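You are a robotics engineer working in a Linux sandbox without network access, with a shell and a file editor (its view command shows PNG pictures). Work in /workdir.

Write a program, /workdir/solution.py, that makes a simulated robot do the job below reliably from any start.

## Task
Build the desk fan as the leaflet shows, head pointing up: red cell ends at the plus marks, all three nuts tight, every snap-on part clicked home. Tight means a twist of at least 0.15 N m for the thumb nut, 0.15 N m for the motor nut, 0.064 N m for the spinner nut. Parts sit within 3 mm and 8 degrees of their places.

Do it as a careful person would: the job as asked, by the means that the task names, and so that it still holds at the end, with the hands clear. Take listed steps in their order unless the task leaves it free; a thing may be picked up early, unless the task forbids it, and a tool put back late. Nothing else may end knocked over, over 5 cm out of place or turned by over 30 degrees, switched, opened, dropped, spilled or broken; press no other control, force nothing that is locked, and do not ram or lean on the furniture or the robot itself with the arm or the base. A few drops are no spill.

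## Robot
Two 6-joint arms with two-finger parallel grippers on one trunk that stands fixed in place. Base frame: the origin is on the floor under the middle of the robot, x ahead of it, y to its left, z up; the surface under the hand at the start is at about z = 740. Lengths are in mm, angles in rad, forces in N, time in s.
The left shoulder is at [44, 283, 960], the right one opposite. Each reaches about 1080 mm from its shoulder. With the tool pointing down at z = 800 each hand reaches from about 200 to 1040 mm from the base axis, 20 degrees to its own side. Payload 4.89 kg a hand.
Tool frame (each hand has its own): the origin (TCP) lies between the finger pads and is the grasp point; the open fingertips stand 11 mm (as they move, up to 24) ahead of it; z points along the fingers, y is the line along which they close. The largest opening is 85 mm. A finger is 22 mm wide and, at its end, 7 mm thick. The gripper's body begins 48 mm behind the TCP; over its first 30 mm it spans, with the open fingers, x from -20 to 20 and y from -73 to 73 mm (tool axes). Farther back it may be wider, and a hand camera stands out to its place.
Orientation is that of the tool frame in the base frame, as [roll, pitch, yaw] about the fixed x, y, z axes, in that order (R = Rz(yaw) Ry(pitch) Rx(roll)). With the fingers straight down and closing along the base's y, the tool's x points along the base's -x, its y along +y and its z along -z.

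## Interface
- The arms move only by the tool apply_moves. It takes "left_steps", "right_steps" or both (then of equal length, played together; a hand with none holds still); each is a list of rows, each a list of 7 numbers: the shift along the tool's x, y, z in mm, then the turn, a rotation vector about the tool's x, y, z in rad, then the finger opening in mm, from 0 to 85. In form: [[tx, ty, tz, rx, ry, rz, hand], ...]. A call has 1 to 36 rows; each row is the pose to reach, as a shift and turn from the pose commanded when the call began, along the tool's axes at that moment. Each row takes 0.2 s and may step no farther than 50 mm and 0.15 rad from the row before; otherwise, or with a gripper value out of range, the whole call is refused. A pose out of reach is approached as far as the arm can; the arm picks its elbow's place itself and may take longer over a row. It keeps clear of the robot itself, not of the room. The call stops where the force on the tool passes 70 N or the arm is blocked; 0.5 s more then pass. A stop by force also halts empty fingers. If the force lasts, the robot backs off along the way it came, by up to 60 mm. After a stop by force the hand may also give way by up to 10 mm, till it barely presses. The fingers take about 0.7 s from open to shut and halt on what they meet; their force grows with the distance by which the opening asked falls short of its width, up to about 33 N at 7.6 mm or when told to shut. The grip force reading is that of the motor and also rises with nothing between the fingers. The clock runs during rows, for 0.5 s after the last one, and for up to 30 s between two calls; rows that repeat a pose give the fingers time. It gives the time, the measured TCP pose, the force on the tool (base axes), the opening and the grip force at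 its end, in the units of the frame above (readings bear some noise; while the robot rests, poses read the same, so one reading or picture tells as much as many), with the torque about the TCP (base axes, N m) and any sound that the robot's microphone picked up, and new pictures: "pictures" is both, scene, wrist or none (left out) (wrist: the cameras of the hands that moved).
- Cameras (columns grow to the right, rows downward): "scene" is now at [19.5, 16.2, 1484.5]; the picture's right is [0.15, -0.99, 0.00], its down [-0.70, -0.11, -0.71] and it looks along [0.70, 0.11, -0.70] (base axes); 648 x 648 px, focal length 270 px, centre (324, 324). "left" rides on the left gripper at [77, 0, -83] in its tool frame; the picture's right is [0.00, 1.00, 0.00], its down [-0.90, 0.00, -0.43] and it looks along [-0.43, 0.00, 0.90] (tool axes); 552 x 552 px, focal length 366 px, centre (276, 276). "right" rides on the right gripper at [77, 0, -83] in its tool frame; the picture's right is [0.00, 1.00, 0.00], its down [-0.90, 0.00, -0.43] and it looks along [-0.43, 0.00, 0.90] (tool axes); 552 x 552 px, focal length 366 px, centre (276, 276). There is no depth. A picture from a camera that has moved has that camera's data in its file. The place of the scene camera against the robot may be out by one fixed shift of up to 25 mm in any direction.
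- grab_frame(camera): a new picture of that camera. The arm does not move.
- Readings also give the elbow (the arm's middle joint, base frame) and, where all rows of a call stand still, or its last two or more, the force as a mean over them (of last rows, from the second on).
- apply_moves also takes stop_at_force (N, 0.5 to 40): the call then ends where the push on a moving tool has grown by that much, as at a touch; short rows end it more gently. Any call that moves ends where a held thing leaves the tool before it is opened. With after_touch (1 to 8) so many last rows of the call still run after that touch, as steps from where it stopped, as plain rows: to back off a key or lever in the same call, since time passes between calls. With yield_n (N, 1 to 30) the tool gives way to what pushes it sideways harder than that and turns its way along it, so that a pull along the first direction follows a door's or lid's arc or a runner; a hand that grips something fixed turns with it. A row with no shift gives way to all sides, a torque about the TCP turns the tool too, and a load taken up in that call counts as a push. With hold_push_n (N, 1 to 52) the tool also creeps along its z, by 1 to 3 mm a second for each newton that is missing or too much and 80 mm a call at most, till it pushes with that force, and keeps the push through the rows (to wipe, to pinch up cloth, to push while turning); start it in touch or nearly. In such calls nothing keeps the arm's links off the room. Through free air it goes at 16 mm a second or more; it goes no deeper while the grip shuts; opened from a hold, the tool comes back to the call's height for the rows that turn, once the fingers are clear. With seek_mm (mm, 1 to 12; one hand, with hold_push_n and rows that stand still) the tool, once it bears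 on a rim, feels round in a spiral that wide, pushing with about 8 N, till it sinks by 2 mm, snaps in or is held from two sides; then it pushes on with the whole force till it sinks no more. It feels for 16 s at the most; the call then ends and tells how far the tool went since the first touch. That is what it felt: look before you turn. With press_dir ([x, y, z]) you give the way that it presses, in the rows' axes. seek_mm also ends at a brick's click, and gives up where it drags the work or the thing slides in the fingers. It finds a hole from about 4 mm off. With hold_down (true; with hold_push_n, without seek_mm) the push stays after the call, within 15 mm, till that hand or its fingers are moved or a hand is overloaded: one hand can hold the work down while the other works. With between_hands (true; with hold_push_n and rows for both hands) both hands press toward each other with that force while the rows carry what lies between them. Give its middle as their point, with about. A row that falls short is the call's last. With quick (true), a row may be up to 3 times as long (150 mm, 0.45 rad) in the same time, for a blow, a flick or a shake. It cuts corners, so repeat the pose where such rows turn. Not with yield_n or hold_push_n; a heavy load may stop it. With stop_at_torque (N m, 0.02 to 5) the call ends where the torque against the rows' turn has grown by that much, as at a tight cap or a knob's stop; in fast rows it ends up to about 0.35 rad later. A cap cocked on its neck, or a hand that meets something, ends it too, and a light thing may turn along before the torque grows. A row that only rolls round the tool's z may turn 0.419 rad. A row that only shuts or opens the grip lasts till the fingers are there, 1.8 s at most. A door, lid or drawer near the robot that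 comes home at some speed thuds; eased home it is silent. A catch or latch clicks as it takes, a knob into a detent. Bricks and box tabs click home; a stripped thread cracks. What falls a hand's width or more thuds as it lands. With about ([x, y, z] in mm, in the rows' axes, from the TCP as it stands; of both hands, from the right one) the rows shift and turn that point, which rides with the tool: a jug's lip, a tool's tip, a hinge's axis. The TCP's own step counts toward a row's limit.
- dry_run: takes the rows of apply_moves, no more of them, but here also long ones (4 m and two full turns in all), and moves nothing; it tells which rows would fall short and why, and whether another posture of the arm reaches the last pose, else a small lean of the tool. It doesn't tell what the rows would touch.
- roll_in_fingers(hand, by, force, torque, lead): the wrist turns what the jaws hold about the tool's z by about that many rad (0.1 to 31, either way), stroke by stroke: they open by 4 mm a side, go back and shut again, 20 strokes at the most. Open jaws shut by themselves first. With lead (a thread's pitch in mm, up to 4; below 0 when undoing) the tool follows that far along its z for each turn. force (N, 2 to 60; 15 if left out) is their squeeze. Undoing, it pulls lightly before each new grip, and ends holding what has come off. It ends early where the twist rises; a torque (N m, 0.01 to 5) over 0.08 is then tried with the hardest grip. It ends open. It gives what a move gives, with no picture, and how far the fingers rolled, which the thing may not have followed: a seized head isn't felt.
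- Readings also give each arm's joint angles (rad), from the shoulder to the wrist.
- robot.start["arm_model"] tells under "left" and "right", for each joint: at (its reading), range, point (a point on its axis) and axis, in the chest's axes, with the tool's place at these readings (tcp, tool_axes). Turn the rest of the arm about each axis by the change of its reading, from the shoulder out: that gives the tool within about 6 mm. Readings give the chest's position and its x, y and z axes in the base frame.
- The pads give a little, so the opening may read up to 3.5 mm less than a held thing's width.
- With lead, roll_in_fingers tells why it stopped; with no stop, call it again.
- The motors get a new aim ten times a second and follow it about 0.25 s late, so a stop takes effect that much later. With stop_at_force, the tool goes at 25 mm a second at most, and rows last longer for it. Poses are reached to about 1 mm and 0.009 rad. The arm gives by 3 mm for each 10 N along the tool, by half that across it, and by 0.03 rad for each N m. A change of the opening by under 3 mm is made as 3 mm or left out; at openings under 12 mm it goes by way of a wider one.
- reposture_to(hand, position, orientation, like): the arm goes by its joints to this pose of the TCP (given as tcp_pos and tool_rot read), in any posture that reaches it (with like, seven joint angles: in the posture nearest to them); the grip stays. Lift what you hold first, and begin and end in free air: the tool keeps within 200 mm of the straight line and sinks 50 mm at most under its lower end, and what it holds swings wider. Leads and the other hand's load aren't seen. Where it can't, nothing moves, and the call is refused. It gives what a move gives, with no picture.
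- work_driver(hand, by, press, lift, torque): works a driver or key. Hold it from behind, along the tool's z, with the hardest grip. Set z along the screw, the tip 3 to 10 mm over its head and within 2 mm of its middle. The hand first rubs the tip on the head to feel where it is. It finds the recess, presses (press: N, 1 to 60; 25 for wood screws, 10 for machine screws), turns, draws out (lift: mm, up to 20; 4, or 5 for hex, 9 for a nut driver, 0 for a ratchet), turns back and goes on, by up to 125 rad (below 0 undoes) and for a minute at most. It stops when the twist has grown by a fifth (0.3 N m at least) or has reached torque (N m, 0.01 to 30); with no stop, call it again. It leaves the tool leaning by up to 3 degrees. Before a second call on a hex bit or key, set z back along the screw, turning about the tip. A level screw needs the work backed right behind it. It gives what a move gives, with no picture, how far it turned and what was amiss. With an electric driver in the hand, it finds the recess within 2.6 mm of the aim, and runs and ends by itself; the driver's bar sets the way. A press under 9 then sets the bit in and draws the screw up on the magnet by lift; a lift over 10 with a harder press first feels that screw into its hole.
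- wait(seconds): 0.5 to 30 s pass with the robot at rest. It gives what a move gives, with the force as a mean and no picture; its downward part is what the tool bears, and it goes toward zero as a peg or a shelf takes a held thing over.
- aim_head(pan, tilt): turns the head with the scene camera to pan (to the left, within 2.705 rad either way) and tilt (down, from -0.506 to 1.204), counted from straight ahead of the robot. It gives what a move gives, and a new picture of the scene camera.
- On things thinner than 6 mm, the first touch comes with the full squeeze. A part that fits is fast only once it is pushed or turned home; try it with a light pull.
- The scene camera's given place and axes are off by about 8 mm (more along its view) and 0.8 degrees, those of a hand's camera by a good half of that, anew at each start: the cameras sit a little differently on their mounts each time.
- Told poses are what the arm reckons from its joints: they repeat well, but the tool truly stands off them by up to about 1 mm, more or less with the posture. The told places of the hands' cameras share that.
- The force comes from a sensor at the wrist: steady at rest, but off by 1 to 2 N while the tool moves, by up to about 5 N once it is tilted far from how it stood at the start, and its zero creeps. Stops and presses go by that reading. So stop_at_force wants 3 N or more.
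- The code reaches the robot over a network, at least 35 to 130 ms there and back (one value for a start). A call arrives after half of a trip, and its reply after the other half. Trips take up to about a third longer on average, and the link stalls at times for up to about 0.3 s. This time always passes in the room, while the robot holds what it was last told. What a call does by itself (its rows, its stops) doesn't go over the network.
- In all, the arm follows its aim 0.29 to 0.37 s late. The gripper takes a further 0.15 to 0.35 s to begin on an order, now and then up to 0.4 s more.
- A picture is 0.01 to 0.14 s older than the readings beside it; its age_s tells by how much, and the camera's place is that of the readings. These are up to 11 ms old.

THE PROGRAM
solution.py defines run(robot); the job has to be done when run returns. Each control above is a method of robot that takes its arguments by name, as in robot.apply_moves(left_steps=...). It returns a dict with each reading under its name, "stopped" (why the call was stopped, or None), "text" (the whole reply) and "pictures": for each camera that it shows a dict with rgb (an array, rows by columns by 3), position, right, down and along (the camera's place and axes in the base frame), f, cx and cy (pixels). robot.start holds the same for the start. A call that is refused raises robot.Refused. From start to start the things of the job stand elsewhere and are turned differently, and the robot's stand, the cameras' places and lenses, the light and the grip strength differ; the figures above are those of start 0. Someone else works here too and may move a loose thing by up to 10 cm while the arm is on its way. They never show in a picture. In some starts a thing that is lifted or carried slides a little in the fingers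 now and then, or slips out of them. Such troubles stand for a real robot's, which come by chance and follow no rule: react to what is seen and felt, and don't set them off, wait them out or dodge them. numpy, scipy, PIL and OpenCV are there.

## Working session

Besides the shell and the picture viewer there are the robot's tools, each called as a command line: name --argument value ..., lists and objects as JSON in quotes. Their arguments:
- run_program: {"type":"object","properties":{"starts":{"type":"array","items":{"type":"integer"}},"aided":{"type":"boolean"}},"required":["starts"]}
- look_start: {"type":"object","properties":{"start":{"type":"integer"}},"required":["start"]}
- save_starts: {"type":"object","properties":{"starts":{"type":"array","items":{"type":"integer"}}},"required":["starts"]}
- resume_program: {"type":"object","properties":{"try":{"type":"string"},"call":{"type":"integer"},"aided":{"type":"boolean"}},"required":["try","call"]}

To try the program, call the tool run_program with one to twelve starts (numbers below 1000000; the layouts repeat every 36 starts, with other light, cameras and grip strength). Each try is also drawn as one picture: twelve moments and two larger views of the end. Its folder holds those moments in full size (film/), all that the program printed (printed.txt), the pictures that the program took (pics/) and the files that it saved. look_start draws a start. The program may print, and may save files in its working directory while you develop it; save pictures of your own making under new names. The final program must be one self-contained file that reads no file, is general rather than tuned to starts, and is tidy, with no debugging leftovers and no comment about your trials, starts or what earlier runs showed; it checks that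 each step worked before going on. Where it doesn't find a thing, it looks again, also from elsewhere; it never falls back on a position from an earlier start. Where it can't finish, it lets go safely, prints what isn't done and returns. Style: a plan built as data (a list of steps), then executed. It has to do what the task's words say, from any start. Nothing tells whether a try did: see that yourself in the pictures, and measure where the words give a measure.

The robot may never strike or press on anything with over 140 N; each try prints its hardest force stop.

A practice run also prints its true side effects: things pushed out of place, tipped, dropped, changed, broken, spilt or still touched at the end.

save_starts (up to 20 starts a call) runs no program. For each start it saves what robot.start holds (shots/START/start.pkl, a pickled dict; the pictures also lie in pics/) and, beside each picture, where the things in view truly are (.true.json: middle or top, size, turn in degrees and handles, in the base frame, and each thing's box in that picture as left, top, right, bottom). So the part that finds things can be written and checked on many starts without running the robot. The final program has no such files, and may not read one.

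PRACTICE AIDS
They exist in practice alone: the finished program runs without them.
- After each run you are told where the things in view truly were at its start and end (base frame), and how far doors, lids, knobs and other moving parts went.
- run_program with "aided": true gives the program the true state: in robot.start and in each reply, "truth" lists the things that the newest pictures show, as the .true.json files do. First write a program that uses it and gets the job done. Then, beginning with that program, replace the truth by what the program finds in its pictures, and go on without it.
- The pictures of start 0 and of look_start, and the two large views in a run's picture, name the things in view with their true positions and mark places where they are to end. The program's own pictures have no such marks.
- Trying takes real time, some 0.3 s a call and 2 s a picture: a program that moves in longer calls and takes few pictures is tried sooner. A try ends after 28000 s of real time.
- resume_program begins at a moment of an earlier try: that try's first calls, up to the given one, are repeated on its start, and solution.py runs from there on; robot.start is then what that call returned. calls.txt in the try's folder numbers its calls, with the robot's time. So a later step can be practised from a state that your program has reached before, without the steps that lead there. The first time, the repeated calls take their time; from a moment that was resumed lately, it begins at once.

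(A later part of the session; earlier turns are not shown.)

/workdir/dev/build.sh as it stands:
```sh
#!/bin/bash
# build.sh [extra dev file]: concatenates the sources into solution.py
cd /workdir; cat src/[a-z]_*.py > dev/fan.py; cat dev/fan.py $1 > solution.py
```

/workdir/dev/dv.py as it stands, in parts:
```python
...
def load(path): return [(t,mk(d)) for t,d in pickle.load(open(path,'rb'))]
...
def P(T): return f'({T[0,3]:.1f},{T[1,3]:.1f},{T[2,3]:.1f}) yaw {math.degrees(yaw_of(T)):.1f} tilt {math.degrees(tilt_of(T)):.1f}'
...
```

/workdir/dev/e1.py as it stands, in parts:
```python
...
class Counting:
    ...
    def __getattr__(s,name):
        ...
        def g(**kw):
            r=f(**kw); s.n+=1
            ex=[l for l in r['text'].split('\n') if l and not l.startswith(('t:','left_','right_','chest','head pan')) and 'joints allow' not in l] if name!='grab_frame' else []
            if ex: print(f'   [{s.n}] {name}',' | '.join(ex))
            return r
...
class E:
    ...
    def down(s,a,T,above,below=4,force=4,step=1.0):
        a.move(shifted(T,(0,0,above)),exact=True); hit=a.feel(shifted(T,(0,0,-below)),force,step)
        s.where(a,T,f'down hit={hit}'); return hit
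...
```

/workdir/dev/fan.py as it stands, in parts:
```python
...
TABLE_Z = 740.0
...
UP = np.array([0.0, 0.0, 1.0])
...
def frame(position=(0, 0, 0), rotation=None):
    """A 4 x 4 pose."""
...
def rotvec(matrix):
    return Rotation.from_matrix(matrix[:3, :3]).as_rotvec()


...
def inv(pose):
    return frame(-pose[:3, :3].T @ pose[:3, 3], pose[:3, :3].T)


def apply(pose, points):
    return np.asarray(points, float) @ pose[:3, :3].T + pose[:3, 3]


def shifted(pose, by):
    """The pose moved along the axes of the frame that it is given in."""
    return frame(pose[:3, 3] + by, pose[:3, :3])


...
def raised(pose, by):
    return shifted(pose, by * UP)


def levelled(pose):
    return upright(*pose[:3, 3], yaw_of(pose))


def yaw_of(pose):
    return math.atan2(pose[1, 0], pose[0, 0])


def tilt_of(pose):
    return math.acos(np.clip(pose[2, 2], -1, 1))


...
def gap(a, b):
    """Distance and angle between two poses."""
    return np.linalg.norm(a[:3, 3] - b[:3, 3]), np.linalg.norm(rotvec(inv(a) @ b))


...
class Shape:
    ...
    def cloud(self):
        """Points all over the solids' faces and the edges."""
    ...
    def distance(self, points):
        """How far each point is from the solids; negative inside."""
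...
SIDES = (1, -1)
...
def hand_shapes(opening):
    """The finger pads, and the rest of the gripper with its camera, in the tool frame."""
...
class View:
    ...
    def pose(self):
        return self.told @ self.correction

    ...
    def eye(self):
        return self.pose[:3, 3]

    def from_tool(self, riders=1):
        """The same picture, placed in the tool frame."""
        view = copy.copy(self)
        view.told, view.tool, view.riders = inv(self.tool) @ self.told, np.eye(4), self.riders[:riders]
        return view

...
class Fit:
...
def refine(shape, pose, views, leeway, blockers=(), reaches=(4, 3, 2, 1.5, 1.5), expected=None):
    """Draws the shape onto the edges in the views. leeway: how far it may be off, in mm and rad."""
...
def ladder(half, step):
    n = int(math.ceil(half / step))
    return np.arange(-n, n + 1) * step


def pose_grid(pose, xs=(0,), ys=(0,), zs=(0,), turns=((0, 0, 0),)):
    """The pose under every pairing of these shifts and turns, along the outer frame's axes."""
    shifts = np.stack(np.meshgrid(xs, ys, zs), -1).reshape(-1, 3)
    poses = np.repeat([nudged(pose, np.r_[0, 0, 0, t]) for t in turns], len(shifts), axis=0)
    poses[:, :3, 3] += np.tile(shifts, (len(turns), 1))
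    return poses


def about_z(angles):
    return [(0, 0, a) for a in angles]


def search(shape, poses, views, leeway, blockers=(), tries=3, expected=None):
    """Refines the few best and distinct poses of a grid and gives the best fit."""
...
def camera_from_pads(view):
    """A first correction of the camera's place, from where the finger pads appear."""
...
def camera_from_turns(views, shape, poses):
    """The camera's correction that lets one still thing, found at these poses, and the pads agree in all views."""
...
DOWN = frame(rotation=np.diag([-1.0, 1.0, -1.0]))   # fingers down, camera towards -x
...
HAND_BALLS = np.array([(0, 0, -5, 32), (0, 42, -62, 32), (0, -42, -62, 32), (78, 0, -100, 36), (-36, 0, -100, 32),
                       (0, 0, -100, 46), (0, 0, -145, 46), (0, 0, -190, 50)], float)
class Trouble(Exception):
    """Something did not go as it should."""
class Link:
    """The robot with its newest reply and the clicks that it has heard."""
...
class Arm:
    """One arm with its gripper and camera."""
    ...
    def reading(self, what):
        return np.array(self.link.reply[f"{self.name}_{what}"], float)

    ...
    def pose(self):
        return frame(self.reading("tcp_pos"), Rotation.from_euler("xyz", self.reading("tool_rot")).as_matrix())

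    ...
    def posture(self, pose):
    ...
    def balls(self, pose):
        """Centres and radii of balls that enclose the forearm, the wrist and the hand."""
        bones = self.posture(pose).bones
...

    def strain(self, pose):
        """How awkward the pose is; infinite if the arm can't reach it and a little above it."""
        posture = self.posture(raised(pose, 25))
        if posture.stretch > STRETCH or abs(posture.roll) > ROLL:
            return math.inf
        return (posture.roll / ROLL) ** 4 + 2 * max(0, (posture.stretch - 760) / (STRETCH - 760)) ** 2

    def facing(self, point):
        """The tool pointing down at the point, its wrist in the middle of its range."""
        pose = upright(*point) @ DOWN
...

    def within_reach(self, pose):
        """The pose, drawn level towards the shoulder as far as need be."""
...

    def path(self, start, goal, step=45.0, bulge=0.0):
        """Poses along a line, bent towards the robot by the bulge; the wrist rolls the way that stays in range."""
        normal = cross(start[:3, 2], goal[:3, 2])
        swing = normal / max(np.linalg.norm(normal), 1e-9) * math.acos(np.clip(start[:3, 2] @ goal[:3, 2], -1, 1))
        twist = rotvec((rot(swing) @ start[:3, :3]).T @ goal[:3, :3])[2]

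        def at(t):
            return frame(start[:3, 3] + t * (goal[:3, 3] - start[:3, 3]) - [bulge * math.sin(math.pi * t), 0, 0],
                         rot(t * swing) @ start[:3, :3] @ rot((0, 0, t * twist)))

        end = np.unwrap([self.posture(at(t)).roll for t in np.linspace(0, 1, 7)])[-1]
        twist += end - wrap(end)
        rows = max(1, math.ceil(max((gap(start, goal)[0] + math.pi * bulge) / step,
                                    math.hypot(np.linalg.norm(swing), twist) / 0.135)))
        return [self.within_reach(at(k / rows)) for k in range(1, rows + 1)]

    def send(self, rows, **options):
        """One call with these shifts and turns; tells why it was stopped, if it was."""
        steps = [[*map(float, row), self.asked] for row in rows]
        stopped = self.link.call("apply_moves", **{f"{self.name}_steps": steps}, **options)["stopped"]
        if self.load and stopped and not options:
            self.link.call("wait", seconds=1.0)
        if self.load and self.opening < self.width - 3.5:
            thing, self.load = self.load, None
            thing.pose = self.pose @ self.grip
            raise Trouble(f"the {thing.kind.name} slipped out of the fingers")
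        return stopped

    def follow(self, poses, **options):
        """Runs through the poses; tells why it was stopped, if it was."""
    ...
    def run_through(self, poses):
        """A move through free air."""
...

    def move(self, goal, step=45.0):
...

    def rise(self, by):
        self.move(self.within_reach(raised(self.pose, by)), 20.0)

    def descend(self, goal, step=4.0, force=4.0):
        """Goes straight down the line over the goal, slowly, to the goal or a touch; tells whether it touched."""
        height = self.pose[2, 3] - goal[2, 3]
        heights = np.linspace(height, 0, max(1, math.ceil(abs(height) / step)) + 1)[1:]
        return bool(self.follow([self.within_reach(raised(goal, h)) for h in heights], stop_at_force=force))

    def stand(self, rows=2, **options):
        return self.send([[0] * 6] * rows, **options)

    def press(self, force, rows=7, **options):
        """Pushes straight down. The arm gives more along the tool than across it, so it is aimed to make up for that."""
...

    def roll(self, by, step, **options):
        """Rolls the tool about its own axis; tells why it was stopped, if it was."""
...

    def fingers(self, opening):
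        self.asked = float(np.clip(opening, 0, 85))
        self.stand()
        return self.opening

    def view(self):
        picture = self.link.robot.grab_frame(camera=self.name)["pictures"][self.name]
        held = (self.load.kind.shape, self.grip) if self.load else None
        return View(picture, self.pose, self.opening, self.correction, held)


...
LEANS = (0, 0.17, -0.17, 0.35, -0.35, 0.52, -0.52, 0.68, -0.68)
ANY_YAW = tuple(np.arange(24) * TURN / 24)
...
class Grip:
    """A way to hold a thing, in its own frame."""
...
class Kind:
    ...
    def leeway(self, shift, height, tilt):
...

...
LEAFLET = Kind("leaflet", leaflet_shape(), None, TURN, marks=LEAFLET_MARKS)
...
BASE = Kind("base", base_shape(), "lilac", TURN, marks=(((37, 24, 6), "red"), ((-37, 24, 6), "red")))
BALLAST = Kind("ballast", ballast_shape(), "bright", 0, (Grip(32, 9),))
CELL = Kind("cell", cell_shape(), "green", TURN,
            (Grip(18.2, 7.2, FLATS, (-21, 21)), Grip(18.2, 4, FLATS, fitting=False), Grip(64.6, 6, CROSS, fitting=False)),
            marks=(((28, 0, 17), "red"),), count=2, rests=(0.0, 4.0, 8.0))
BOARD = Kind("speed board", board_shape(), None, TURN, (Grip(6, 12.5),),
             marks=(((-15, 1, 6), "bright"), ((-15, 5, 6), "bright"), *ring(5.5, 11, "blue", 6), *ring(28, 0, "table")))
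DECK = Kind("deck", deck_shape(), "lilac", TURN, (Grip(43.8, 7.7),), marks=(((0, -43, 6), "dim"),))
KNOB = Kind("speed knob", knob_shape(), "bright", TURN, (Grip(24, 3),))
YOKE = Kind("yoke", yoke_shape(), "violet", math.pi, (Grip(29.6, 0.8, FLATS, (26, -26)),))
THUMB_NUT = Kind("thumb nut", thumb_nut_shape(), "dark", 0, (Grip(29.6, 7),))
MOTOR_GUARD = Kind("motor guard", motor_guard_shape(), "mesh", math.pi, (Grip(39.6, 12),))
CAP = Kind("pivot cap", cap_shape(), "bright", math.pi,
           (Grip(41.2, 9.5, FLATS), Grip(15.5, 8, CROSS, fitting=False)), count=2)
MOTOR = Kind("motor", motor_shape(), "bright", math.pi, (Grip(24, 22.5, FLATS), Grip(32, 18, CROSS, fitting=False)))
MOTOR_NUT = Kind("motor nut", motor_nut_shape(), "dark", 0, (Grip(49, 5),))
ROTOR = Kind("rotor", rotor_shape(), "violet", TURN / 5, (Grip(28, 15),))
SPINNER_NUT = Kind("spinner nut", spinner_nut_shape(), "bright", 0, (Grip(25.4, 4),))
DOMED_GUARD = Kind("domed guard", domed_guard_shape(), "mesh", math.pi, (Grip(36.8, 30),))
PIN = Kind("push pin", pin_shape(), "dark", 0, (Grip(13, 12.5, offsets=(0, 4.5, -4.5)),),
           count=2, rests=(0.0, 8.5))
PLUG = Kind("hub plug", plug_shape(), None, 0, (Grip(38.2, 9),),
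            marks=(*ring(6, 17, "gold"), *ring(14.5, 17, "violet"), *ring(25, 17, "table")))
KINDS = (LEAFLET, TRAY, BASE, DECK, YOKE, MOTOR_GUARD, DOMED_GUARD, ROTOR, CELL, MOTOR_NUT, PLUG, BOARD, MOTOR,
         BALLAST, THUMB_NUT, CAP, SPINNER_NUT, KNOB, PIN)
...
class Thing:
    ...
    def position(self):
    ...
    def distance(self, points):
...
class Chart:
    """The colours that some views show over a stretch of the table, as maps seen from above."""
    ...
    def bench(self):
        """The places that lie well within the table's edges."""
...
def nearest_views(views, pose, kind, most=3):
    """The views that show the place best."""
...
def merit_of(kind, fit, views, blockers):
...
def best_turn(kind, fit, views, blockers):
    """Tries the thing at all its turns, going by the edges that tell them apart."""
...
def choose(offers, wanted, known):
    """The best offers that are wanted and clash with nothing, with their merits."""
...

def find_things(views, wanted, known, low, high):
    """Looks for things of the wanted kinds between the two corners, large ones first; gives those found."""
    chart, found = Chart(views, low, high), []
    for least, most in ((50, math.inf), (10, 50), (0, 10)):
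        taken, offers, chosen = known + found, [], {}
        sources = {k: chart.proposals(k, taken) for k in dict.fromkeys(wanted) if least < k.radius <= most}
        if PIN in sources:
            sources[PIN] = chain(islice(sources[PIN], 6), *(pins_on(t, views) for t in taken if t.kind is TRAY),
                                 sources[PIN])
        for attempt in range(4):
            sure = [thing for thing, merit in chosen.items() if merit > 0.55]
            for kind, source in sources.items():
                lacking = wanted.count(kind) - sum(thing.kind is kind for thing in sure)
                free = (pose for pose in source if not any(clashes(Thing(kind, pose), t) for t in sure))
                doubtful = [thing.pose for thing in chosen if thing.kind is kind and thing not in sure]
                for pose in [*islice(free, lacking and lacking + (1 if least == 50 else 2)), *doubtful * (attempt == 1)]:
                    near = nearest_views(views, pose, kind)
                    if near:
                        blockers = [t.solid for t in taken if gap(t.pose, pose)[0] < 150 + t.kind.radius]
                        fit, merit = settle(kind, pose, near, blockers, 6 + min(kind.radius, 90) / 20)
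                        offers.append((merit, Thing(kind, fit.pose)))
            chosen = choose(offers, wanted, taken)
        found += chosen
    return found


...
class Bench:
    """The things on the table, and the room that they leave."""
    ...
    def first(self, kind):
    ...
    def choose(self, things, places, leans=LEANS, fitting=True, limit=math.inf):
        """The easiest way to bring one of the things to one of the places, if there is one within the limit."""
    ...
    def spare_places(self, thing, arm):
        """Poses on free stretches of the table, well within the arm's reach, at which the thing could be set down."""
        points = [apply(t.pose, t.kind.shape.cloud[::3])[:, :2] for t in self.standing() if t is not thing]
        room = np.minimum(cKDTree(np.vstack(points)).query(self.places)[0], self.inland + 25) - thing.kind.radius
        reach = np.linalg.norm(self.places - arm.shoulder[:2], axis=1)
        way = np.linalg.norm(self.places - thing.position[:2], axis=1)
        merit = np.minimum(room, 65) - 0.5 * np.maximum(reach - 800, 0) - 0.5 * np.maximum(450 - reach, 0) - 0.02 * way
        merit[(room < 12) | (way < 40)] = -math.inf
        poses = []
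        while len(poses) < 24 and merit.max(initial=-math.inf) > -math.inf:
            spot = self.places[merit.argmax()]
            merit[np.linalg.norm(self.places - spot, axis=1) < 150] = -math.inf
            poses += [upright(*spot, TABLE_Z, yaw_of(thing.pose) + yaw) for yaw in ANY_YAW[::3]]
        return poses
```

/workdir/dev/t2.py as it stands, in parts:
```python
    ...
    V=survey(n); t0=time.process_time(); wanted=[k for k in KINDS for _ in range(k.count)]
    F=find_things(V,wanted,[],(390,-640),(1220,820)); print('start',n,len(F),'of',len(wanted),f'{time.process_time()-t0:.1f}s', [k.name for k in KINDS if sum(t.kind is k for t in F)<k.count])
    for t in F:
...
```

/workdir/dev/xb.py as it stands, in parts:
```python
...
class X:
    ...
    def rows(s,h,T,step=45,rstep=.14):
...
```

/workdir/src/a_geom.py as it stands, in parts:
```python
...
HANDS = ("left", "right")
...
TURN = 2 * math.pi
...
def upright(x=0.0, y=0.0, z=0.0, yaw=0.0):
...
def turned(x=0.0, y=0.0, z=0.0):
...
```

View /workdir/runs/010_start3/film.png

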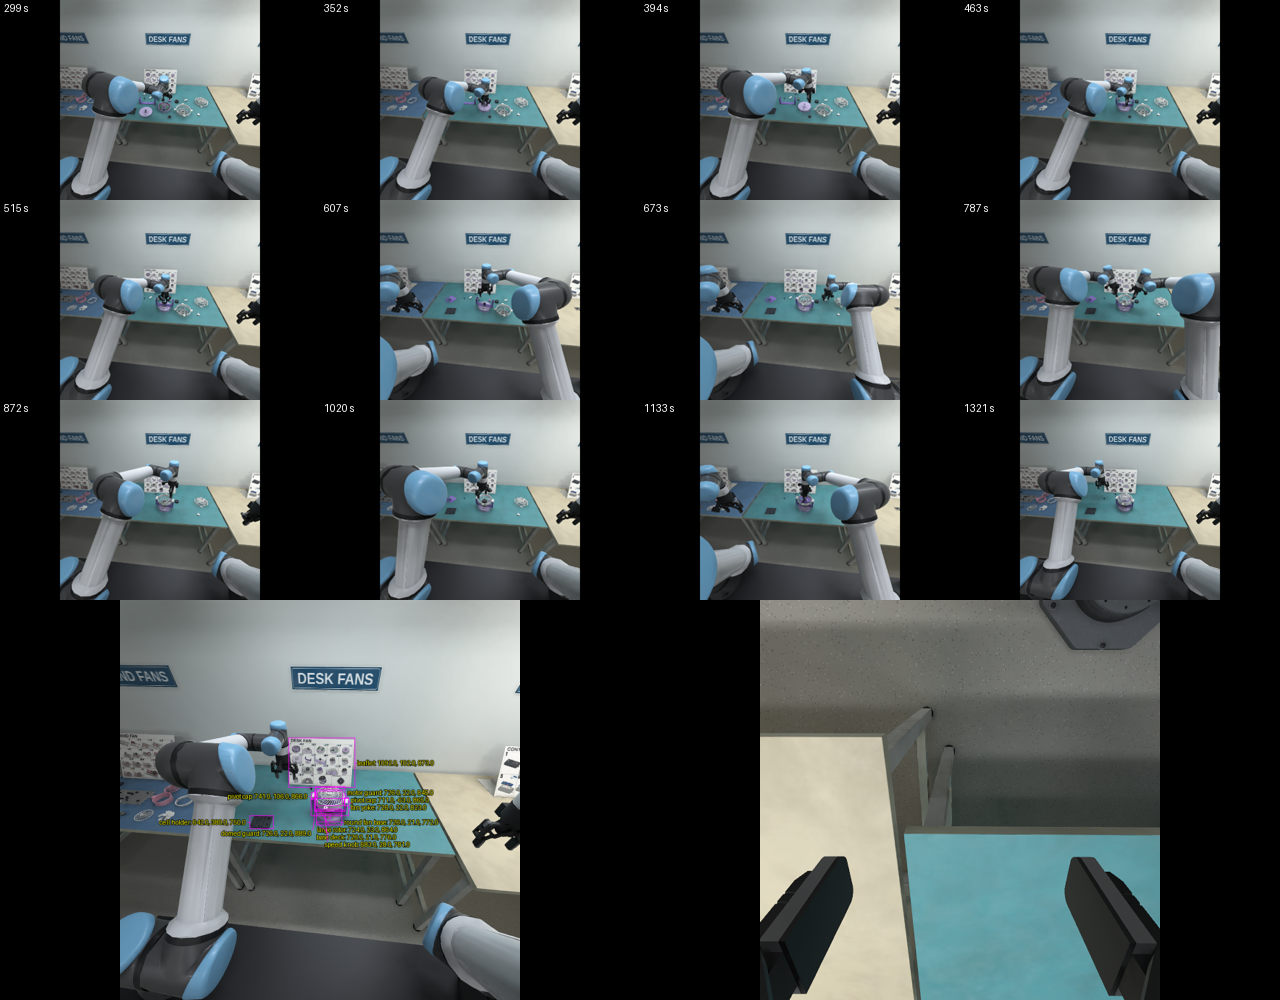

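```bash
cd /workdir && cat > dev/t4.py <<'EOF'
import sys,time; sys.path.insert(0,'/workdir/dev')
from dv import *
cv2.setNumThreads(1)
K={k.name:k for k in KINDS}
class FL:
    def __init__(s): s.reply={}
def setpose(arm,T,w=85):
    arm.link.reply[arm.name+'_tcp_pos']=T[:3,3]; arm.link.reply[arm.name+'_tool_rot']=Rotation.from_matrix(T[:3,:3]).as_euler('xyz'); arm.link.reply[arm.name+'_gripper_width']=w
SEQ=[(BALLAST,BASE,upright(0,42,6),0),(CELL,BASE,upright(37,0,6,math.pi/2),0),(CELL,BASE,upright(-37,0,6,math.pi/2),0),(BOARD,BASE,upright(0,-43,12.2),0),(DECK,BASE,upright(0,0,25.6),0),
(KNOB,DECK,upright(0,-43,8.4),0),(YOKE,DECK,upright(0,0,16.2),0),(THUMB_NUT,DECK,upright(0,0,23.6),1),(MOTOR_GUARD,YOKE,upright(0,0,33.5),0),(CAP,YOKE,upright(86,0,75.2),0),(CAP,YOKE,upright(-86,0,75.2),0),
(MOTOR,MOTOR_GUARD,upright(0,0,3.5),0),(MOTOR_NUT,MOTOR_GUARD,upright(0,0,18.5),1),(ROTOR,MOTOR_GUARD,upright(0,0,37.7),0),(SPINNER_NUT,MOTOR_GUARD,upright(0,0,59.3),1),(DOMED_GUARD,MOTOR_GUARD,upright(0,0,54.5),0),
(PIN,DOMED_GUARD,upright(0,83.15,-3.6),0),(PIN,DOMED_GUARD,upright(0,-83.15,-3.6),0),(PLUG,DOMED_GUARD,upright(0,0,29),0)]
for n in map(int,sys.argv[1:]):
    link=FL(); arms=[Arm(link,h) for h in HANDS]; b=Bench(arms)
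    for a in arms: setpose(a,a.home)
    b.things=[Thing(K[k],T) for k,T in pickle.load(open(f'/workdir/dev/found{n}.pkl','rb'))]
    g=np.stack(np.meshgrid(np.arange(480,1100,10.),np.arange(-520,700,10.)),-1).reshape(-1,2); b.places=g; b.inland=np.full(len(g),100.)
    print('start',n,'base',P(b.first(BASE).pose),'leaflet',P(b.first(LEAFLET).pose))
    for kind,parent,seat,nut in SEQ:
        t0=time.process_time(); S=b.first(parent).pose@seat
        yaws=ANY_YAW if kind.period in(0,TURN/5) else np.arange(0,TURN-.1,kind.period)
        things=[t for t in b.things if t.kind is kind and not t.fitted]; leans=(0,) if nut else LEANS
        places=[S@turned(z=y) for y in yaws]
        c=b.choose(things,places,leans); msg=''
        def d(c): return f'{c.arm.name[0]} cost {c.cost:.1f} lean {math.degrees(math.acos(min(1,-c.hold[2,2]))):.0f} w {c.width} open +{c.opening-c.width:.0f} part +{c.parting-c.width:.0f}' if c else 'NONE'
        msg=d(c)
        if not c or c.cost>9:
            sp=[b.choose([t],b.spare_places(t,a),fitting=False) for t in things[:1] for a in arms]; msg+=' | stage: '+' ; '.join(d(x) for x in sp)
        t=c.thing if c else things[0]
        if not c or c.cost>5.5 or len(sys.argv)==2: print(f'  {kind.name:12} at ({t.position[0]:.0f},{t.position[1]:.0f}) {time.process_time()-t0:.1f}s',msg)
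        t.pose=c.place if c else places[0]; t.fitted=True
EOF
bash dev/build.sh; python3 dev/t4.py 0
```

```text
start 0 base (744.0,122.2,739.8) yaw -90.8 tilt 0.0 leaflet (987.1,114.8,739.4) yaw -3.2 tilt 0.2
  ballast      at (925,308) 1.6s l cost 4.8 lean 0 w 32 open +15 part +11
  cell         at (651,614) 1.4s l cost 13.2 lean 0 w 18.2 open +15 part +4 | stage: l cost 3.2 lean 0 w 64.6 open +15 part +11 ; l cost 3.2 lean 0 w 64.6 open +15 part +11
  cell         at (657,509) 0.8s l cost 14.3 lean 0 w 18.2 open +15 part +4 | stage: l cost 3.2 lean 0 w 64.6 open +15 part +11 ; l cost 3.2 lean 0 w 64.6 open +15 part +11
  speed board  at (986,387) 0.2s l cost 4.4 lean 10 w 6 open +15 part +11
  deck         at (674,322) 0.0s l cost 2.3 lean 0 w 43.8 open +15 part +11
  speed knob   at (894,242) 0.8s l cost 4.3 lean 0 w 24 open +15 part +11
  yoke         at (808,352) 0.2s l cost 4.2 lean 0 w 29.6 open +15 part +11
  thumb nut    at (581,141) 0.2s l cost 2.6 lean 0 w 29.6 open +15 part +11
  motor guard  at (677,-65) 0.0s l cost 2.2 lean 0 w 39.6 open +15 part +11
  pivot cap    at (882,147) 0.2s l cost 4.9 lean 10 w 41.2 open +15 part +11
  pivot cap    at (932,184) 0.1s l cost 5.2 lean 10 w 41.2 open +15 part +11
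  motor        at (870,60) 0.4s l cost 6.8 lean 0 w 24 open +15 part +11
  motor nut    at (911,-66) 0.2s NONE | stage: r cost 3.2 lean 10 w 49 open +15 part +11 ; r cost 3.2 lean 10 w 49 open +15 part +11
  rotor        at (853,552) 0.1s l cost 2.3 lean 0 w 28 open +15 part +11
  spinner nut  at (803,-84) 0.3s r cost 4.0 lean 0 w 25.4 open +15 part +11
  domed guard  at (878,-301) 0.2s r cost 3.1 lean 10 w 36.8 open +15 part +11
  push pin     at (563,424) 1.8s l cost 6.1 lean 0 w 13 open +15 part +11
  push pin     at (656,557) 1.1s l cost 6.1 lean 0 w 13 open +15 part +11
  hub plug     at (935,66) 0.9s l cost 5.7 lean 20 w 38.2 open +15 part +11
```

```bash
cd /workdir && (python3 dev/t4.py 1 2 4 5 6 > /tmp/a.txt & python3 dev/t4.py 7 8 9 10 11 12 > /tmp/b.txt; wait); cat /tmp/a.txt /tmp/b.txt | awk '/start/ || /NONE/ || /stage/ {print}' | cut -c1-150 | sed 's/ ; .*//' | grep -v "^  cell .*cost 1[2-5]"
```

```text
start 1 base (639.1,185.8,740.3) yaw -85.1 tilt 0.1 leaflet (885.3,282.7,739.9) yaw 3.2 tilt 0.0
start 2 base (706.9,-29.5,740.2) yaw -90.7 tilt 0.0 leaflet (987.0,1.1,740.4) yaw 1.5 tilt 0.1
start 4 base (591.1,130.1,740.3) yaw -93.4 tilt 0.1 leaflet (1129.2,-226.0,740.0) yaw 0.0 tilt 0.0
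start 5 base (746.3,137.2,740.1) yaw -86.7 tilt 0.0 leaflet (991.7,90.0,740.6) yaw 6.2 tilt 0.0
start 6 base (768.0,130.6,739.9) yaw -96.3 tilt 0.0 leaflet (1050.3,231.0,740.0) yaw 1.9 tilt 0.0
  motor nut    at (967,-54) 0.2s NONE | stage: r cost 4.6 lean 20 w 49 open +15 part +11
start 7 base (666.8,121.1,740.3) yaw -94.9 tilt 0.1 leaflet (906.9,82.3,740.0) yaw 2.5 tilt 0.0
start 8 base (734.9,125.0,740.7) yaw -82.2 tilt 0.1 leaflet (992.9,215.7,740.3) yaw -4.2 tilt 0.0
start 9 base (711.1,139.8,740.0) yaw -90.6 tilt 0.0 leaflet (994.6,115.5,740.0) yaw -0.6 tilt 0.0
  cell         at (643,477) 0.8s l cost 17.5 lean 0 w 18.2 open +6 part +4 | stage: l cost 3.2 lean 0 w 64.6 open +15 part +11
  pivot cap    at (937,-9) 0.2s r cost 16.2 lean 39 w 41.2 open +15 part +11 | stage: r cost 4.8 lean 20 w 15.5 open +15 part +11
start 10 base (811.1,19.8,739.8) yaw -91.3 tilt 0.1 leaflet (1010.9,77.1,739.6) yaw -1.1 tilt 0.0
  pivot cap    at (929,-3) 3.3s NONE | stage: NONE
  motor nut    at (941,-74) 0.6s NONE | stage: r cost 4.0 lean 20 w 49 open +15 part +11
start 11 base (697.3,84.7,740.0) yaw -89.8 tilt 0.0 leaflet (1181.6,366.8,740.0) yaw -0.1 tilt 0.0
start 12 base (776.8,-30.0,740.2) yaw -93.5 tilt 0.0 leaflet (1047.1,-58.5,740.1) yaw -4.0 tilt 0.0
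  pivot cap    at (983,35) 3.7s l cost 9.2 lean 30 w 41.2 open +15 part +11 | stage: r cost 11.2 lean 10 w 15.5 open +15 part +11
  pivot cap    at (923,-20) 3.6s NONE | stage: r cost 11.2 lean 10 w 15.5 open +15 part +11
  motor nut    at (936,-151) 0.2s NONE | stage: r cost 3.1 lean 10 w 49 open +15 part +11
```

```bash
cd /workdir && python3 - <<'EOF'
import re
def sub(path, old, new, count=1):
    s=open(path).read(); assert old in s, (path, old[:60]); open(path,'w').write(s.replace(old,new,count))
# arm: vertical columns
sub('src/d_arm.py','posture = self.posture(raised(pose, 25))','posture = self.posture(raised(pose, 45))')
sub('src/d_arm.py','''    def path(self, start, goal, step=45.0, bulge=0.0):''','''    def column(self, pose, first, last, step):
        """Poses straight over this one, from one height to the other."""
        heights = np.linspace(first, last, math.ceil(abs(last - first) / step) + 1)[1:]
        return [self.within_reach(raised(pose, height - pose[2, 3])) for height in heights]

    def path(self, start, goal, step=45.0, bulge=0.0):''')
sub('src/d_arm.py','''        self.move(self.within_reach(raised(self.pose, by)), 20.0)

    def descend(self, goal, step=4.0, force=4.0):
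        """Goes straight down the line over the goal, slowly, to the goal or a touch; tells whether it touched."""
        height = self.pose[2, 3] - goal[2, 3]
        heights = np.linspace(height, 0, max(1, math.ceil(abs(height) / step)) + 1)[1:]
        return bool(self.follow([self.within_reach(raised(goal, h)) for h in heights], stop_at_force=force))
''','''        height = self.pose[2, 3]
        self.run_through(self.column(self.pose, height, height + by, 12))

    def descend(self, goal, step=4.0, force=5.0):
        """Goes straight down the line over the goal, slowly, to the goal or a touch; tells whether it touched."""
        return bool(self.follow(self.column(goal, self.pose[2, 3], goal[2, 3], step), stop_at_force=force))
''')
sub('src/d_arm.py','''            thing, self.load = self.load, None
            thing.pose = self.pose @ self.grip
            raise Trouble(f"the {thing.kind.name} slipped out of the fingers")''','''            thing, self.load = self.load, None
            thing.pose = upright(*self.pose[:2, 3], TABLE_Z)
            raise Trouble(f"the {thing.kind.name} slipped out of the fingers")''')
# finder takes a chart
sub('src/f_find.py','''def find_things(views, wanted, known, low, high):
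    """Looks for things of the wanted kinds between the two corners, large ones first; gives those found."""
    chart, found = Chart(views, low, high), []''','''def find_things(chart, wanted, known):
    """Looks for things of the wanted kinds on the chart, large ones first; gives those found."""
    views, found = chart.views, []''')
sub('dev/t2.py','find_things(V,wanted,[],(390,-640),(1220,820))','find_things(Chart(V,(390,-640),(1220,820)),wanted,[])')
EOF
cat > src/g_room.py <<'EOF'


# --------------------------------------------------------------------------- room to move, and ways to take hold

FINGERTIPS = Grip(0, 0)


def crowding(clearance):
    return 8 / (clearance + 1.2) - 0.6 if clearance > -0.6 else math.inf


def arms_apart(a, b):
    """The room between two sets of balls."""
    return (np.linalg.norm(a[0][:, None] - b[0], axis=2) - a[1][:, None] - b[1]).min()


@dataclass
class Choice:
    """Which arm holds a thing how, and where it sets it down."""
    cost: float
    taking: float           # the part of the cost that comes of where the thing lies
    arm: Arm
    thing: Thing
    width: float
    hold: np.ndarray        # the tool's pose in the thing's frame
    place: np.ndarray


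class Bench:
    """The things on the table, and the room that they leave."""

    def __init__(self, arms, things=()):
        self.arms, self.things = arms, list(things)
        self.places, self.inland = np.zeros((0, 2)), np.zeros(0)    # places on the table, and how far from its edge

    def map_table(self, chart):
        inland = ndimage.distance_transform_edt(np.pad(chart.bench, 1))[1:-1:4, 1:-1:4] * chart.STEP
        self.places, self.inland = chart.low + 4 * chart.STEP * np.argwhere(inland)[:, ::-1], inland[inland > 0]

    def other(self, arm):
        return self.arms[arm is self.arms[0]]

    def standing(self):
        return [thing for thing in self.things if all(thing is not arm.load for arm in self.arms)]

    def fan(self):
        return [thing for thing in self.things if thing.fitted]

    def loose(self, kind=None):
        return [thing for thing in self.standing() if not thing.fitted and kind in (None, thing.kind)]

    def fitted(self, kind):
        return next(thing for thing in self.fan() if thing.kind is kind)

    def missing(self):
        return [kind for kind in KINDS for _ in range(kind.count - sum(t.kind is kind for t in self.things))]

    def around(self, thing):
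        """The solids that may hide some of the thing."""
        return [other.solid for other in self.standing() if other is not thing
                and math.dist(other.position[:2], thing.position[:2]) < other.kind.radius + thing.kind.radius + 90]

    def top(self, things):
        return max([thing.position[2] + thing.kind.height for thing in things if thing.kind is not LEAFLET] + [TABLE_Z])

    def clearance(self, shape, pose, but=None, enough=12.0):
        """How far the shape at this pose is from the things, up to what is enough."""
        (low, high), back, best = shape.extent, inv(pose), enough
        middle, size = apply(pose, (low + high) / 2), np.linalg.norm(high - low) / 2 + enough
        for thing in self.standing():
            if thing is not but and math.dist(thing.position[:2], middle[:2]) < size + 1.3 * thing.kind.radius:
                points = apply(back @ thing.pose, thing.kind.shape.cloud)
                points = points[((points > low - best) & (points < high + best)).all(1)]
                best = min(best, shape.distance(points).min(initial=best))
        return best

    def arm_clearance(self, arm, pose, other_pose):
        """How far the arm is from the other arm and from the leaflet."""
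        centres, radii = arm.balls(pose)
        limbs = slice(-len(HAND_BALLS))
        return min([arms_apart((centres, radii), self.other(arm).balls(other_pose))]
                   + [(t.distance(centres[limbs]) - radii[limbs]).min() for t in self.loose(LEAFLET)])

    def clear(self, arm, pose, margin):
        """Whether the arm, with its fingers as they are or will be and with its load, has room at this pose."""
        return (all(self.clearance(shape, pose @ local, None, margin) >= margin for shape, local in arm.solids())
                and self.arm_clearance(arm, pose, self.other(arm).pose) >= margin - 15)

    def clear_over(self, arm, pose, floor=TABLE_Z):
        """The lowest pose over this one at which the hand has room and is above the floor with its load."""
        lowest = min(apply(pose @ local, shape.cloud)[:, 2].min() for shape, local in arm.solids())
        for by in max(0, floor - lowest) + np.arange(0, 200, 8):
            if self.clear(arm, arm.within_reach(raised(pose, by)), 12):
                return raised(pose, by)
        raise Trouble(f"the {arm.name} hand has no room")

    def route(self, arm, goal):
        """The lowest way up, across and down on which the hand and its load keep clear of everything."""
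        start, floor = arm.pose, self.top(self.loose()) + 10
        low = max(self.clear_over(arm, pose, floor)[2, 3] for pose in (start, goal))
        for margin, height, bulge in product((11, 4), np.arange(low, max(low + 1, 1070), 16), (0, 120)):
            a, b = (arm.within_reach(raised(pose, height - pose[2, 3])) for pose in (start, goal))
            if all(self.clear(arm, pose, margin) for pose in arm.path(a, b, 15, bulge)):
                corner = [a] * (height > start[2, 3] + 5)
                across = arm.path(a, b, 45, bulge) + [b] * (height > goal[2, 3] + 5)
                return arm.column(start, start[2, 3], height, 30) + corner + across + arm.column(goal, height, goal[2, 3], 30)
        raise Trouble(f"the {arm.name} arm has no clear way")

    def ease(self, arm, pose, width, spreads, but):
        """The cost of taking hold or letting go at this pose, and the best opening for it."""
        strain = arm.strain(pose)
        if strain == math.inf or self.arm_clearance(arm, pose, self.other(arm).home) < 10:
            return math.inf, width + spreads[-1]
        strain += crowding(self.clearance(hand_shapes(round(width))[0], pose, but)) / 2
        best = math.inf, width + spreads[-1]
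        for spread in spreads:
            if strain + 14 / spread < best[0]:
                cost = sum(crowding(self.clearance(shape, pose, but)) for shape in hand_shapes(round(width + spread)))
                best = min(best, (strain + cost + 14 / spread, width + spread))
        return best

    def taking(self, arm, pose, width, thing):
        return self.ease(arm, pose, width, (15, 10, 6), thing)

    def leaving(self, arm, pose, width, thing):
        return self.ease(arm, pose, width, (11, 7, 4), thing)

    def choose(self, things, places, leans=LEANS, fitting=True):
        """The easiest way to bring one of the things to one of the places, if there is one."""
        options, best, limit, known = [], None, math.inf, {}
        for arm, thing in product(self.arms, things):
            for grip in (grip for grip in thing.kind.grips if grip.fitting or not fitting):
                for yaw, offset, lean in product(grip.yaws, grip.offsets, leans):
                    hold = grip.pose(yaw, offset, lean)
                    own = 5 * abs(lean) + 0.1 * (abs(offset) - min(map(abs, grip.offsets)))
                    options.append((own + arm.strain(thing.pose @ hold), own, arm, thing, grip.width, hold))
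        for least, own, arm, thing, width, hold in sorted(options, key=lambda option: option[0]):
            if least + 2.3 >= limit or not places:
                break
            ends = []
            for place in places:
                key = arm, thing, width, (np.round(place @ hold, 2) + 0.0).tobytes()
                if key not in known:
                    known[key] = self.leaving(arm, place @ hold, width, thing)[0]
                ends.append(known[key])
            if least + min(ends) + 0.9 < limit and self.holds_clear(thing.kind, width, hold):
                taking = own + self.taking(arm, thing.pose @ hold, width, thing)[0]
                if taking + min(ends) < limit:
                    limit = taking + min(ends)
                    best = Choice(limit, taking, arm, thing, width, hold, places[np.argmin(ends)])
        return best

    @staticmethod
    def holds_clear(kind, width, hold):
        """Whether only the pads meet the thing in this hold."""
        points = apply(inv(hold), kind.shape.cloud)
        return all(hand_shapes(round(width + spread))[1].distance(points).min() > 0.8 for spread in (0, 15))

    def spare_places(self, thing, arms):
        """Poses on free stretches of the table, well within the arms' reach, at which the thing could be set down."""
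        points = [apply(t.pose, t.kind.shape.cloud[::3])[:, :2] for t in self.standing() if t is not thing]
        beside_fan = np.linalg.norm(self.places - self.fitted(BASE).position[:2], axis=1) - 115
        room = np.min([cKDTree(np.vstack(points)).query(self.places)[0], self.inland + 10, beside_fan], axis=0)
        room, way = room - thing.kind.radius, np.linalg.norm(self.places - thing.position[:2], axis=1)
        merit = np.minimum(room, 55) - 0.02 * way
        for arm in arms:
            reach = np.linalg.norm(self.places - arm.shoulder[:2], axis=1)
            merit -= 0.5 * np.maximum(np.maximum(reach - 810, 450 - reach), 0)
        merit[room < 8] = -math.inf
        poses = []
        while len(poses) < 16 and merit.max(initial=-math.inf) > -math.inf:
            spot = self.places[merit.argmax()]
            merit[np.linalg.norm(self.places - spot, axis=1) < 100] = -math.inf
            poses += [upright(*spot, TABLE_Z, yaw_of(thing.pose) + yaw) for yaw in ANY_YAW[::3]]
        return poses

    def detour(self, thing, places, leans):
        """The easiest way to a spare place from which the thing can be brought to one of the places, with both costs."""
        ways = []
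        for arms in (self.arms[:1], self.arms[1:], self.arms):
            first = self.choose([thing], self.spare_places(thing, arms), fitting=False)
            if first:
                moved = Thing(thing.kind, first.place)
                then = Bench(self.arms, [moved] + [t for t in self.things if t is not thing]).choose([moved], places, leans)
                ways += [(first, then)] * bool(then)
        return min(ways, key=lambda way: way[0].cost + way[1].cost, default=(None, None))

    def presses(self, things):
        """For each arm one of the two things, and the pose in which its shut fingertips push it down."""
        options = {(arm, thing): [] for arm, thing in product(self.arms, things)}
        for (arm, thing), yaw, lean in product(options, ANY_YAW, (0.17, 0.35, 0.52)):
            pose = raised(levelled(thing.pose), thing.kind.height) @ FINGERTIPS.pose(yaw, 6.5, lean)
            cost = 5 * lean + arm.strain(pose)
            if cost < math.inf and self.arm_clearance(arm, pose, self.other(arm).home) > 10:
                cost += sum(crowding(self.clearance(shape, pose, thing)) for shape in hand_shapes(0))
                options[arm, thing].append((cost, arm.balls(pose), (arm, thing, pose)))
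        pairs = [(a[0] + b[0] + 20 * crowding(min(arms_apart(a[1], b[1]), 60)), a[2], b[2])
                 for order in (things, things[::-1]) for a, b in product(*(options[k] for k in zip(self.arms, order)))]
        cost, *pair = min(pairs, key=lambda p: p[0], default=(math.inf,))
        if cost == math.inf:
            raise Trouble("the hands have no room to push side by side")
        return pair
EOF
python3 - <<'EOF'
def sub(path, old, new, count=1):
    s=open(path).read(); assert old in s, (path, old[:60]); open(path,'w').write(s.replace(old,new,count))
sub('/workdir/src/d_arm.py','''    def strain(self, pose):''','''    def solids(self):
        """The hand, with the fingers as they are and as they are asked to be, and its load, in the tool frame."""
        openings = {round(self.opening), round(self.width if self.load else self.asked)}
        return ([(shape, np.eye(4)) for opening in openings for shape in hand_shapes(opening)]
                + ([(self.load.kind.shape, self.grip)] if self.load else []))

    def strain(self, pose):''')
EOF
cat > src/h_job.py <<'EOF'


# --------------------------------------------------------------------------- looking

TABLE_CORNERS = (390, -640), (1220, 820)
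SURVEYS = ((0.0, 0.0), (0.7, 0.5), (-0.7, -0.4))    # the tool's yaw, and how far the stations are shifted
ROLLS = (-1.4, 0.0, 1.4)


class Eyes:
    """Carries the hands' cameras about and keeps the bench true to what they see."""

    def __init__(self, bench):
        self.bench, self.fan_views = bench, {}      # views of the fan as it now is, by arm

    def park(self, arm):
        if gap(arm.pose, arm.home)[0] > 5:
            arm.run_through(self.bench.route(arm, arm.home))

    def go(self, arm, goal):
        self.park(self.bench.other(arm))
        arm.run_through(self.bench.route(arm, goal))

    def views_from(self, arm, poses):
        arm.asked, views = 85.0, []
        self.park(self.bench.other(arm))
        for pose in poses:
            self.go(arm, self.bench.clear_over(arm, pose))
            views.append(arm.view())
        return views

    def look_down(self, arm, place, height, rolls=ROLLS):
        """Views of a place from above, with the wrist rolled differently."""
        middle = arm.facing((*place[:2], height))
        rolls = sorted(rolls, reverse=bool(arm.posture(arm.pose).roll < 0))
        return self.views_from(arm, [middle @ turned(z=roll) for roll in rolls])

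    def refit(self, thing, views, span=3.0, height=0.5, tilt=0.003):
        """Fits the thing within the span of where it is thought to be; gives the fit and its merit."""
        kind, blockers, shifts = thing.kind, self.bench.around(thing), ladder(span, 0.8)
        turns = about_z(ladder(3 / kind.radius, 1 / kind.radius) if kind.period else [0])
        poses = pose_grid(thing.pose, shifts, shifts, ladder(height, 1.0) if height > 1 else [0], turns)
        fit = search(kind.shape, poses, views, kind.leeway(5, height, tilt), blockers, 2, thing.pose)
        return fit, merit_of(kind, fit, views, blockers)

    def take_stock(self, views, things, corners):
        """Checks that these things are where they were, and looks for all that are missing between the corners."""
        for thing in things:
            near = nearest_views(views, thing.pose, thing.kind)
            fit, merit = self.refit(thing, near, height=1.0) if near else (None, 0)
            note('stock', thing, fit, merit)  # DEV
            if merit > 0.3:
                thing.pose = fit.pose
            elif near and fit.count > 40:
                self.bench.things.remove(thing)
        chart = Chart(views, *corners)
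        if self.bench.missing():
            self.bench.things += find_things(chart, self.bench.missing(), self.bench.things)
            note('missing', [k.name for k in self.bench.missing()])  # DEV
        for base in self.bench.loose(BASE):
            base.fitted = True
        return chart

    def survey(self, wanted):
        """Looks over the whole table, again from elsewhere while things of the wanted kinds are missing."""
        for yaw, shift in SURVEYS:
            views = []
            for arm, ys in zip(self.bench.arms, ((130, 390, 650), (-110, -370))):
                stations = [(x, y) for k, y in enumerate(ys) for x in (520, 690, 860)[::(-1) ** k]]
                views += self.views_from(arm, [upright(x - 60 * abs(shift), y + 200 * shift, 990, yaw) @ DOWN
                                               for x, y in stations])
            keep_views('survey', views)  # DEV
            self.bench.map_table(self.take_stock(views, self.bench.loose(), TABLE_CORNERS))
            if not set(wanted) & set(self.bench.missing()):
                return

    def look_at(self, arm, thing):
        """Finds the thing and its neighbours anew from close by; gives the views."""
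        place = thing.position[:2]
        views = self.look_down(arm, place, max(thing.position[2] + thing.kind.height + 65, TABLE_Z + 105), (-1.2, 1.2))
        keep_views('at_' + thing.kind.name, views)  # DEV
        near = [t for t in self.bench.loose() if t.kind is not LEAFLET
                and math.dist(t.position[:2], place) < t.kind.radius + thing.kind.radius + 45]
        self.take_stock(views, near, (place - 150, place + 150))
        if thing not in self.bench.things:
            raise Trouble(f"the {thing.kind.name} is no longer where it was")
        if thing.kind.period == TURN:
            thing.pose = best_turn(thing.kind, Fit(thing.pose, 0, 0, None), views, self.bench.around(thing)).pose
        return views

    def shift_fan(self, part, pose):
        change = pose @ inv(part.pose)
        for thing in self.bench.fan():
            thing.pose = change @ thing.pose

    def look_at_fan(self, arm, kind):
        """Finds the fan anew by one of its parts, as this arm sees it; gives the views."""
        part = self.bench.fitted(kind)
        for height, span in ((70, 5), (150, 110), (70, 5)):
            if arm not in self.fan_views:
                self.fan_views[arm] = self.look_down(arm, part.position, self.bench.top(self.bench.fan()) + height)
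                keep_views('fan_' + kind.name, self.fan_views[arm])  # DEV
            fit = self.refit(part, self.fan_views[arm], span, 1.0)[0]
            note('fan', part, fit)  # DEV
            if fit.share > 0.4:
                self.shift_fan(part, levelled(fit.pose))
                if span < 10:
                    return self.fan_views[arm]
            self.fan_views.clear()
        raise Trouble(f"the {kind.name} is not to be seen")

    def true_up(self, arm):
        """Finds how the camera sits on the hand, by looking at one large thing from several sides."""
        things = [thing for thing in self.bench.things if thing.kind in (BASE, MOTOR_GUARD, DOMED_GUARD)]
        thing = min(things, key=lambda t: math.dist(t.position[:2], arm.shoulder[:2]) - 150 * (t.kind is BASE))
        middle = arm.facing(thing.position + 125 * UP)
        views = self.views_from(arm, [middle @ frame(shift) @ turned(z=roll) for shift, roll in (
            ((0, 0, 0), -1.4), ((0, 60, 0), 0), ((40, 0, -65), 0), ((0, -60, 0), 0), ((0, 0, 0), 1.4))])
        keep_views('true_up', views)  # DEV
        poses = [self.refit(thing, [view], 7, 3, 0.01)[0].pose for view in views]
        correction, fit = camera_from_turns(views, thing.kind.shape, poses)
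        note('camera', arm.name, thing, fit, correction[:3, 3], 1e3 * rotvec(correction), 'was', arm.correction[:3, 3], 1e3 * rotvec(arm.correction))  # DEV
        if fit.share < 0.6:
            self.look_at_fan(arm, BASE) if thing.fitted else self.look_at(arm, thing)
            raise Trouble(f"the views of the {thing.kind.name} do not agree")
        arm.correction, thing.pose = correction, levelled(fit.pose)

    def look_at_load(self, arm, freshly_taken=False):
        """Finds how the load sits in the fingers; gives the view."""
        view, kind = arm.view(), arm.load.kind
        keep_views('load_' + kind.name, [view])  # DEV
        own, turn = [view.from_tool()], 0.02 * bool(kind.period)
        fit = refine(kind.shape, arm.grip, own, [0.6, 0.3, 0.3, 0.005, 0.01, turn], reaches=(3, 2, 1.5, 1.5))
        poses = pose_grid(arm.grip, ladder(7, 0.7), [0], ladder(4.9, 0.7) + 3.5, [(0, a, 0) for a in ladder(0.25, 0.05)])
        slid = search(kind.shape, poses, own, [2, 0.3, 2, 0.005, 0.05, turn], expected=arm.grip)
        note('load', arm.load.kind.name, delta(arm.grip, fit), '| wide', delta(arm.grip, slid), 'w', arm.opening)  # DEV
        if slid.share > fit.share + 0.15:
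            print(f"The {kind.name} has slid in the fingers.")
            arm.grip = slid.pose
        elif freshly_taken:
            arm.grip = fit.pose
        view.riders[1] = kind.shape, arm.grip
        return view


# --------------------------------------------------------------------------- handling

WIND = 2.65     # how far the wrist rolls to either side when it turns a nut


@dataclass(eq=False)
class Seat:
    """Where a part belongs on another."""
    kind: Kind
    parent: Kind
    pose: np.ndarray        # in the parent's frame
    entry: float            # the height over it at which the part begins to engage
    slack: float = 0.0      # the height over it at which the part may rest till it is pushed or turned home
    twist: float = 0.0      # that makes a nut tight

    @property
    def leans(self):
        return (0,) if self.twist else LEANS

    def places(self, bench):
        yaws = np.arange(0, TURN - 0.1, self.kind.period) if self.kind.period else ANY_YAW
        return [levelled(bench.fitted(self.parent).pose) @ self.pose @ turned(z=yaw) for yaw in yaws]


class Job:
    """The skills that the steps of the plan call for."""

    def __init__(self, robot):
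        self.link = Link(robot)
        self.arms = [Arm(self.link, name) for name in HANDS]
        self.bench = Bench(self.arms)
        self.eyes = Eyes(self.bench)
        self.seated = {}

    def find_parts(self):
        for arm in self.arms:
            arm.correction = camera_from_pads(arm.view())[0]
        self.eyes.survey([kind for kind in KINDS if kind is not LEAFLET])
        if not self.bench.fan():
            raise Trouble("the base is not to be seen")

    def true_up(self, hand):
        self.eyes.true_up(self.arms[HANDS.index(hand)])

    def take(self, choice):
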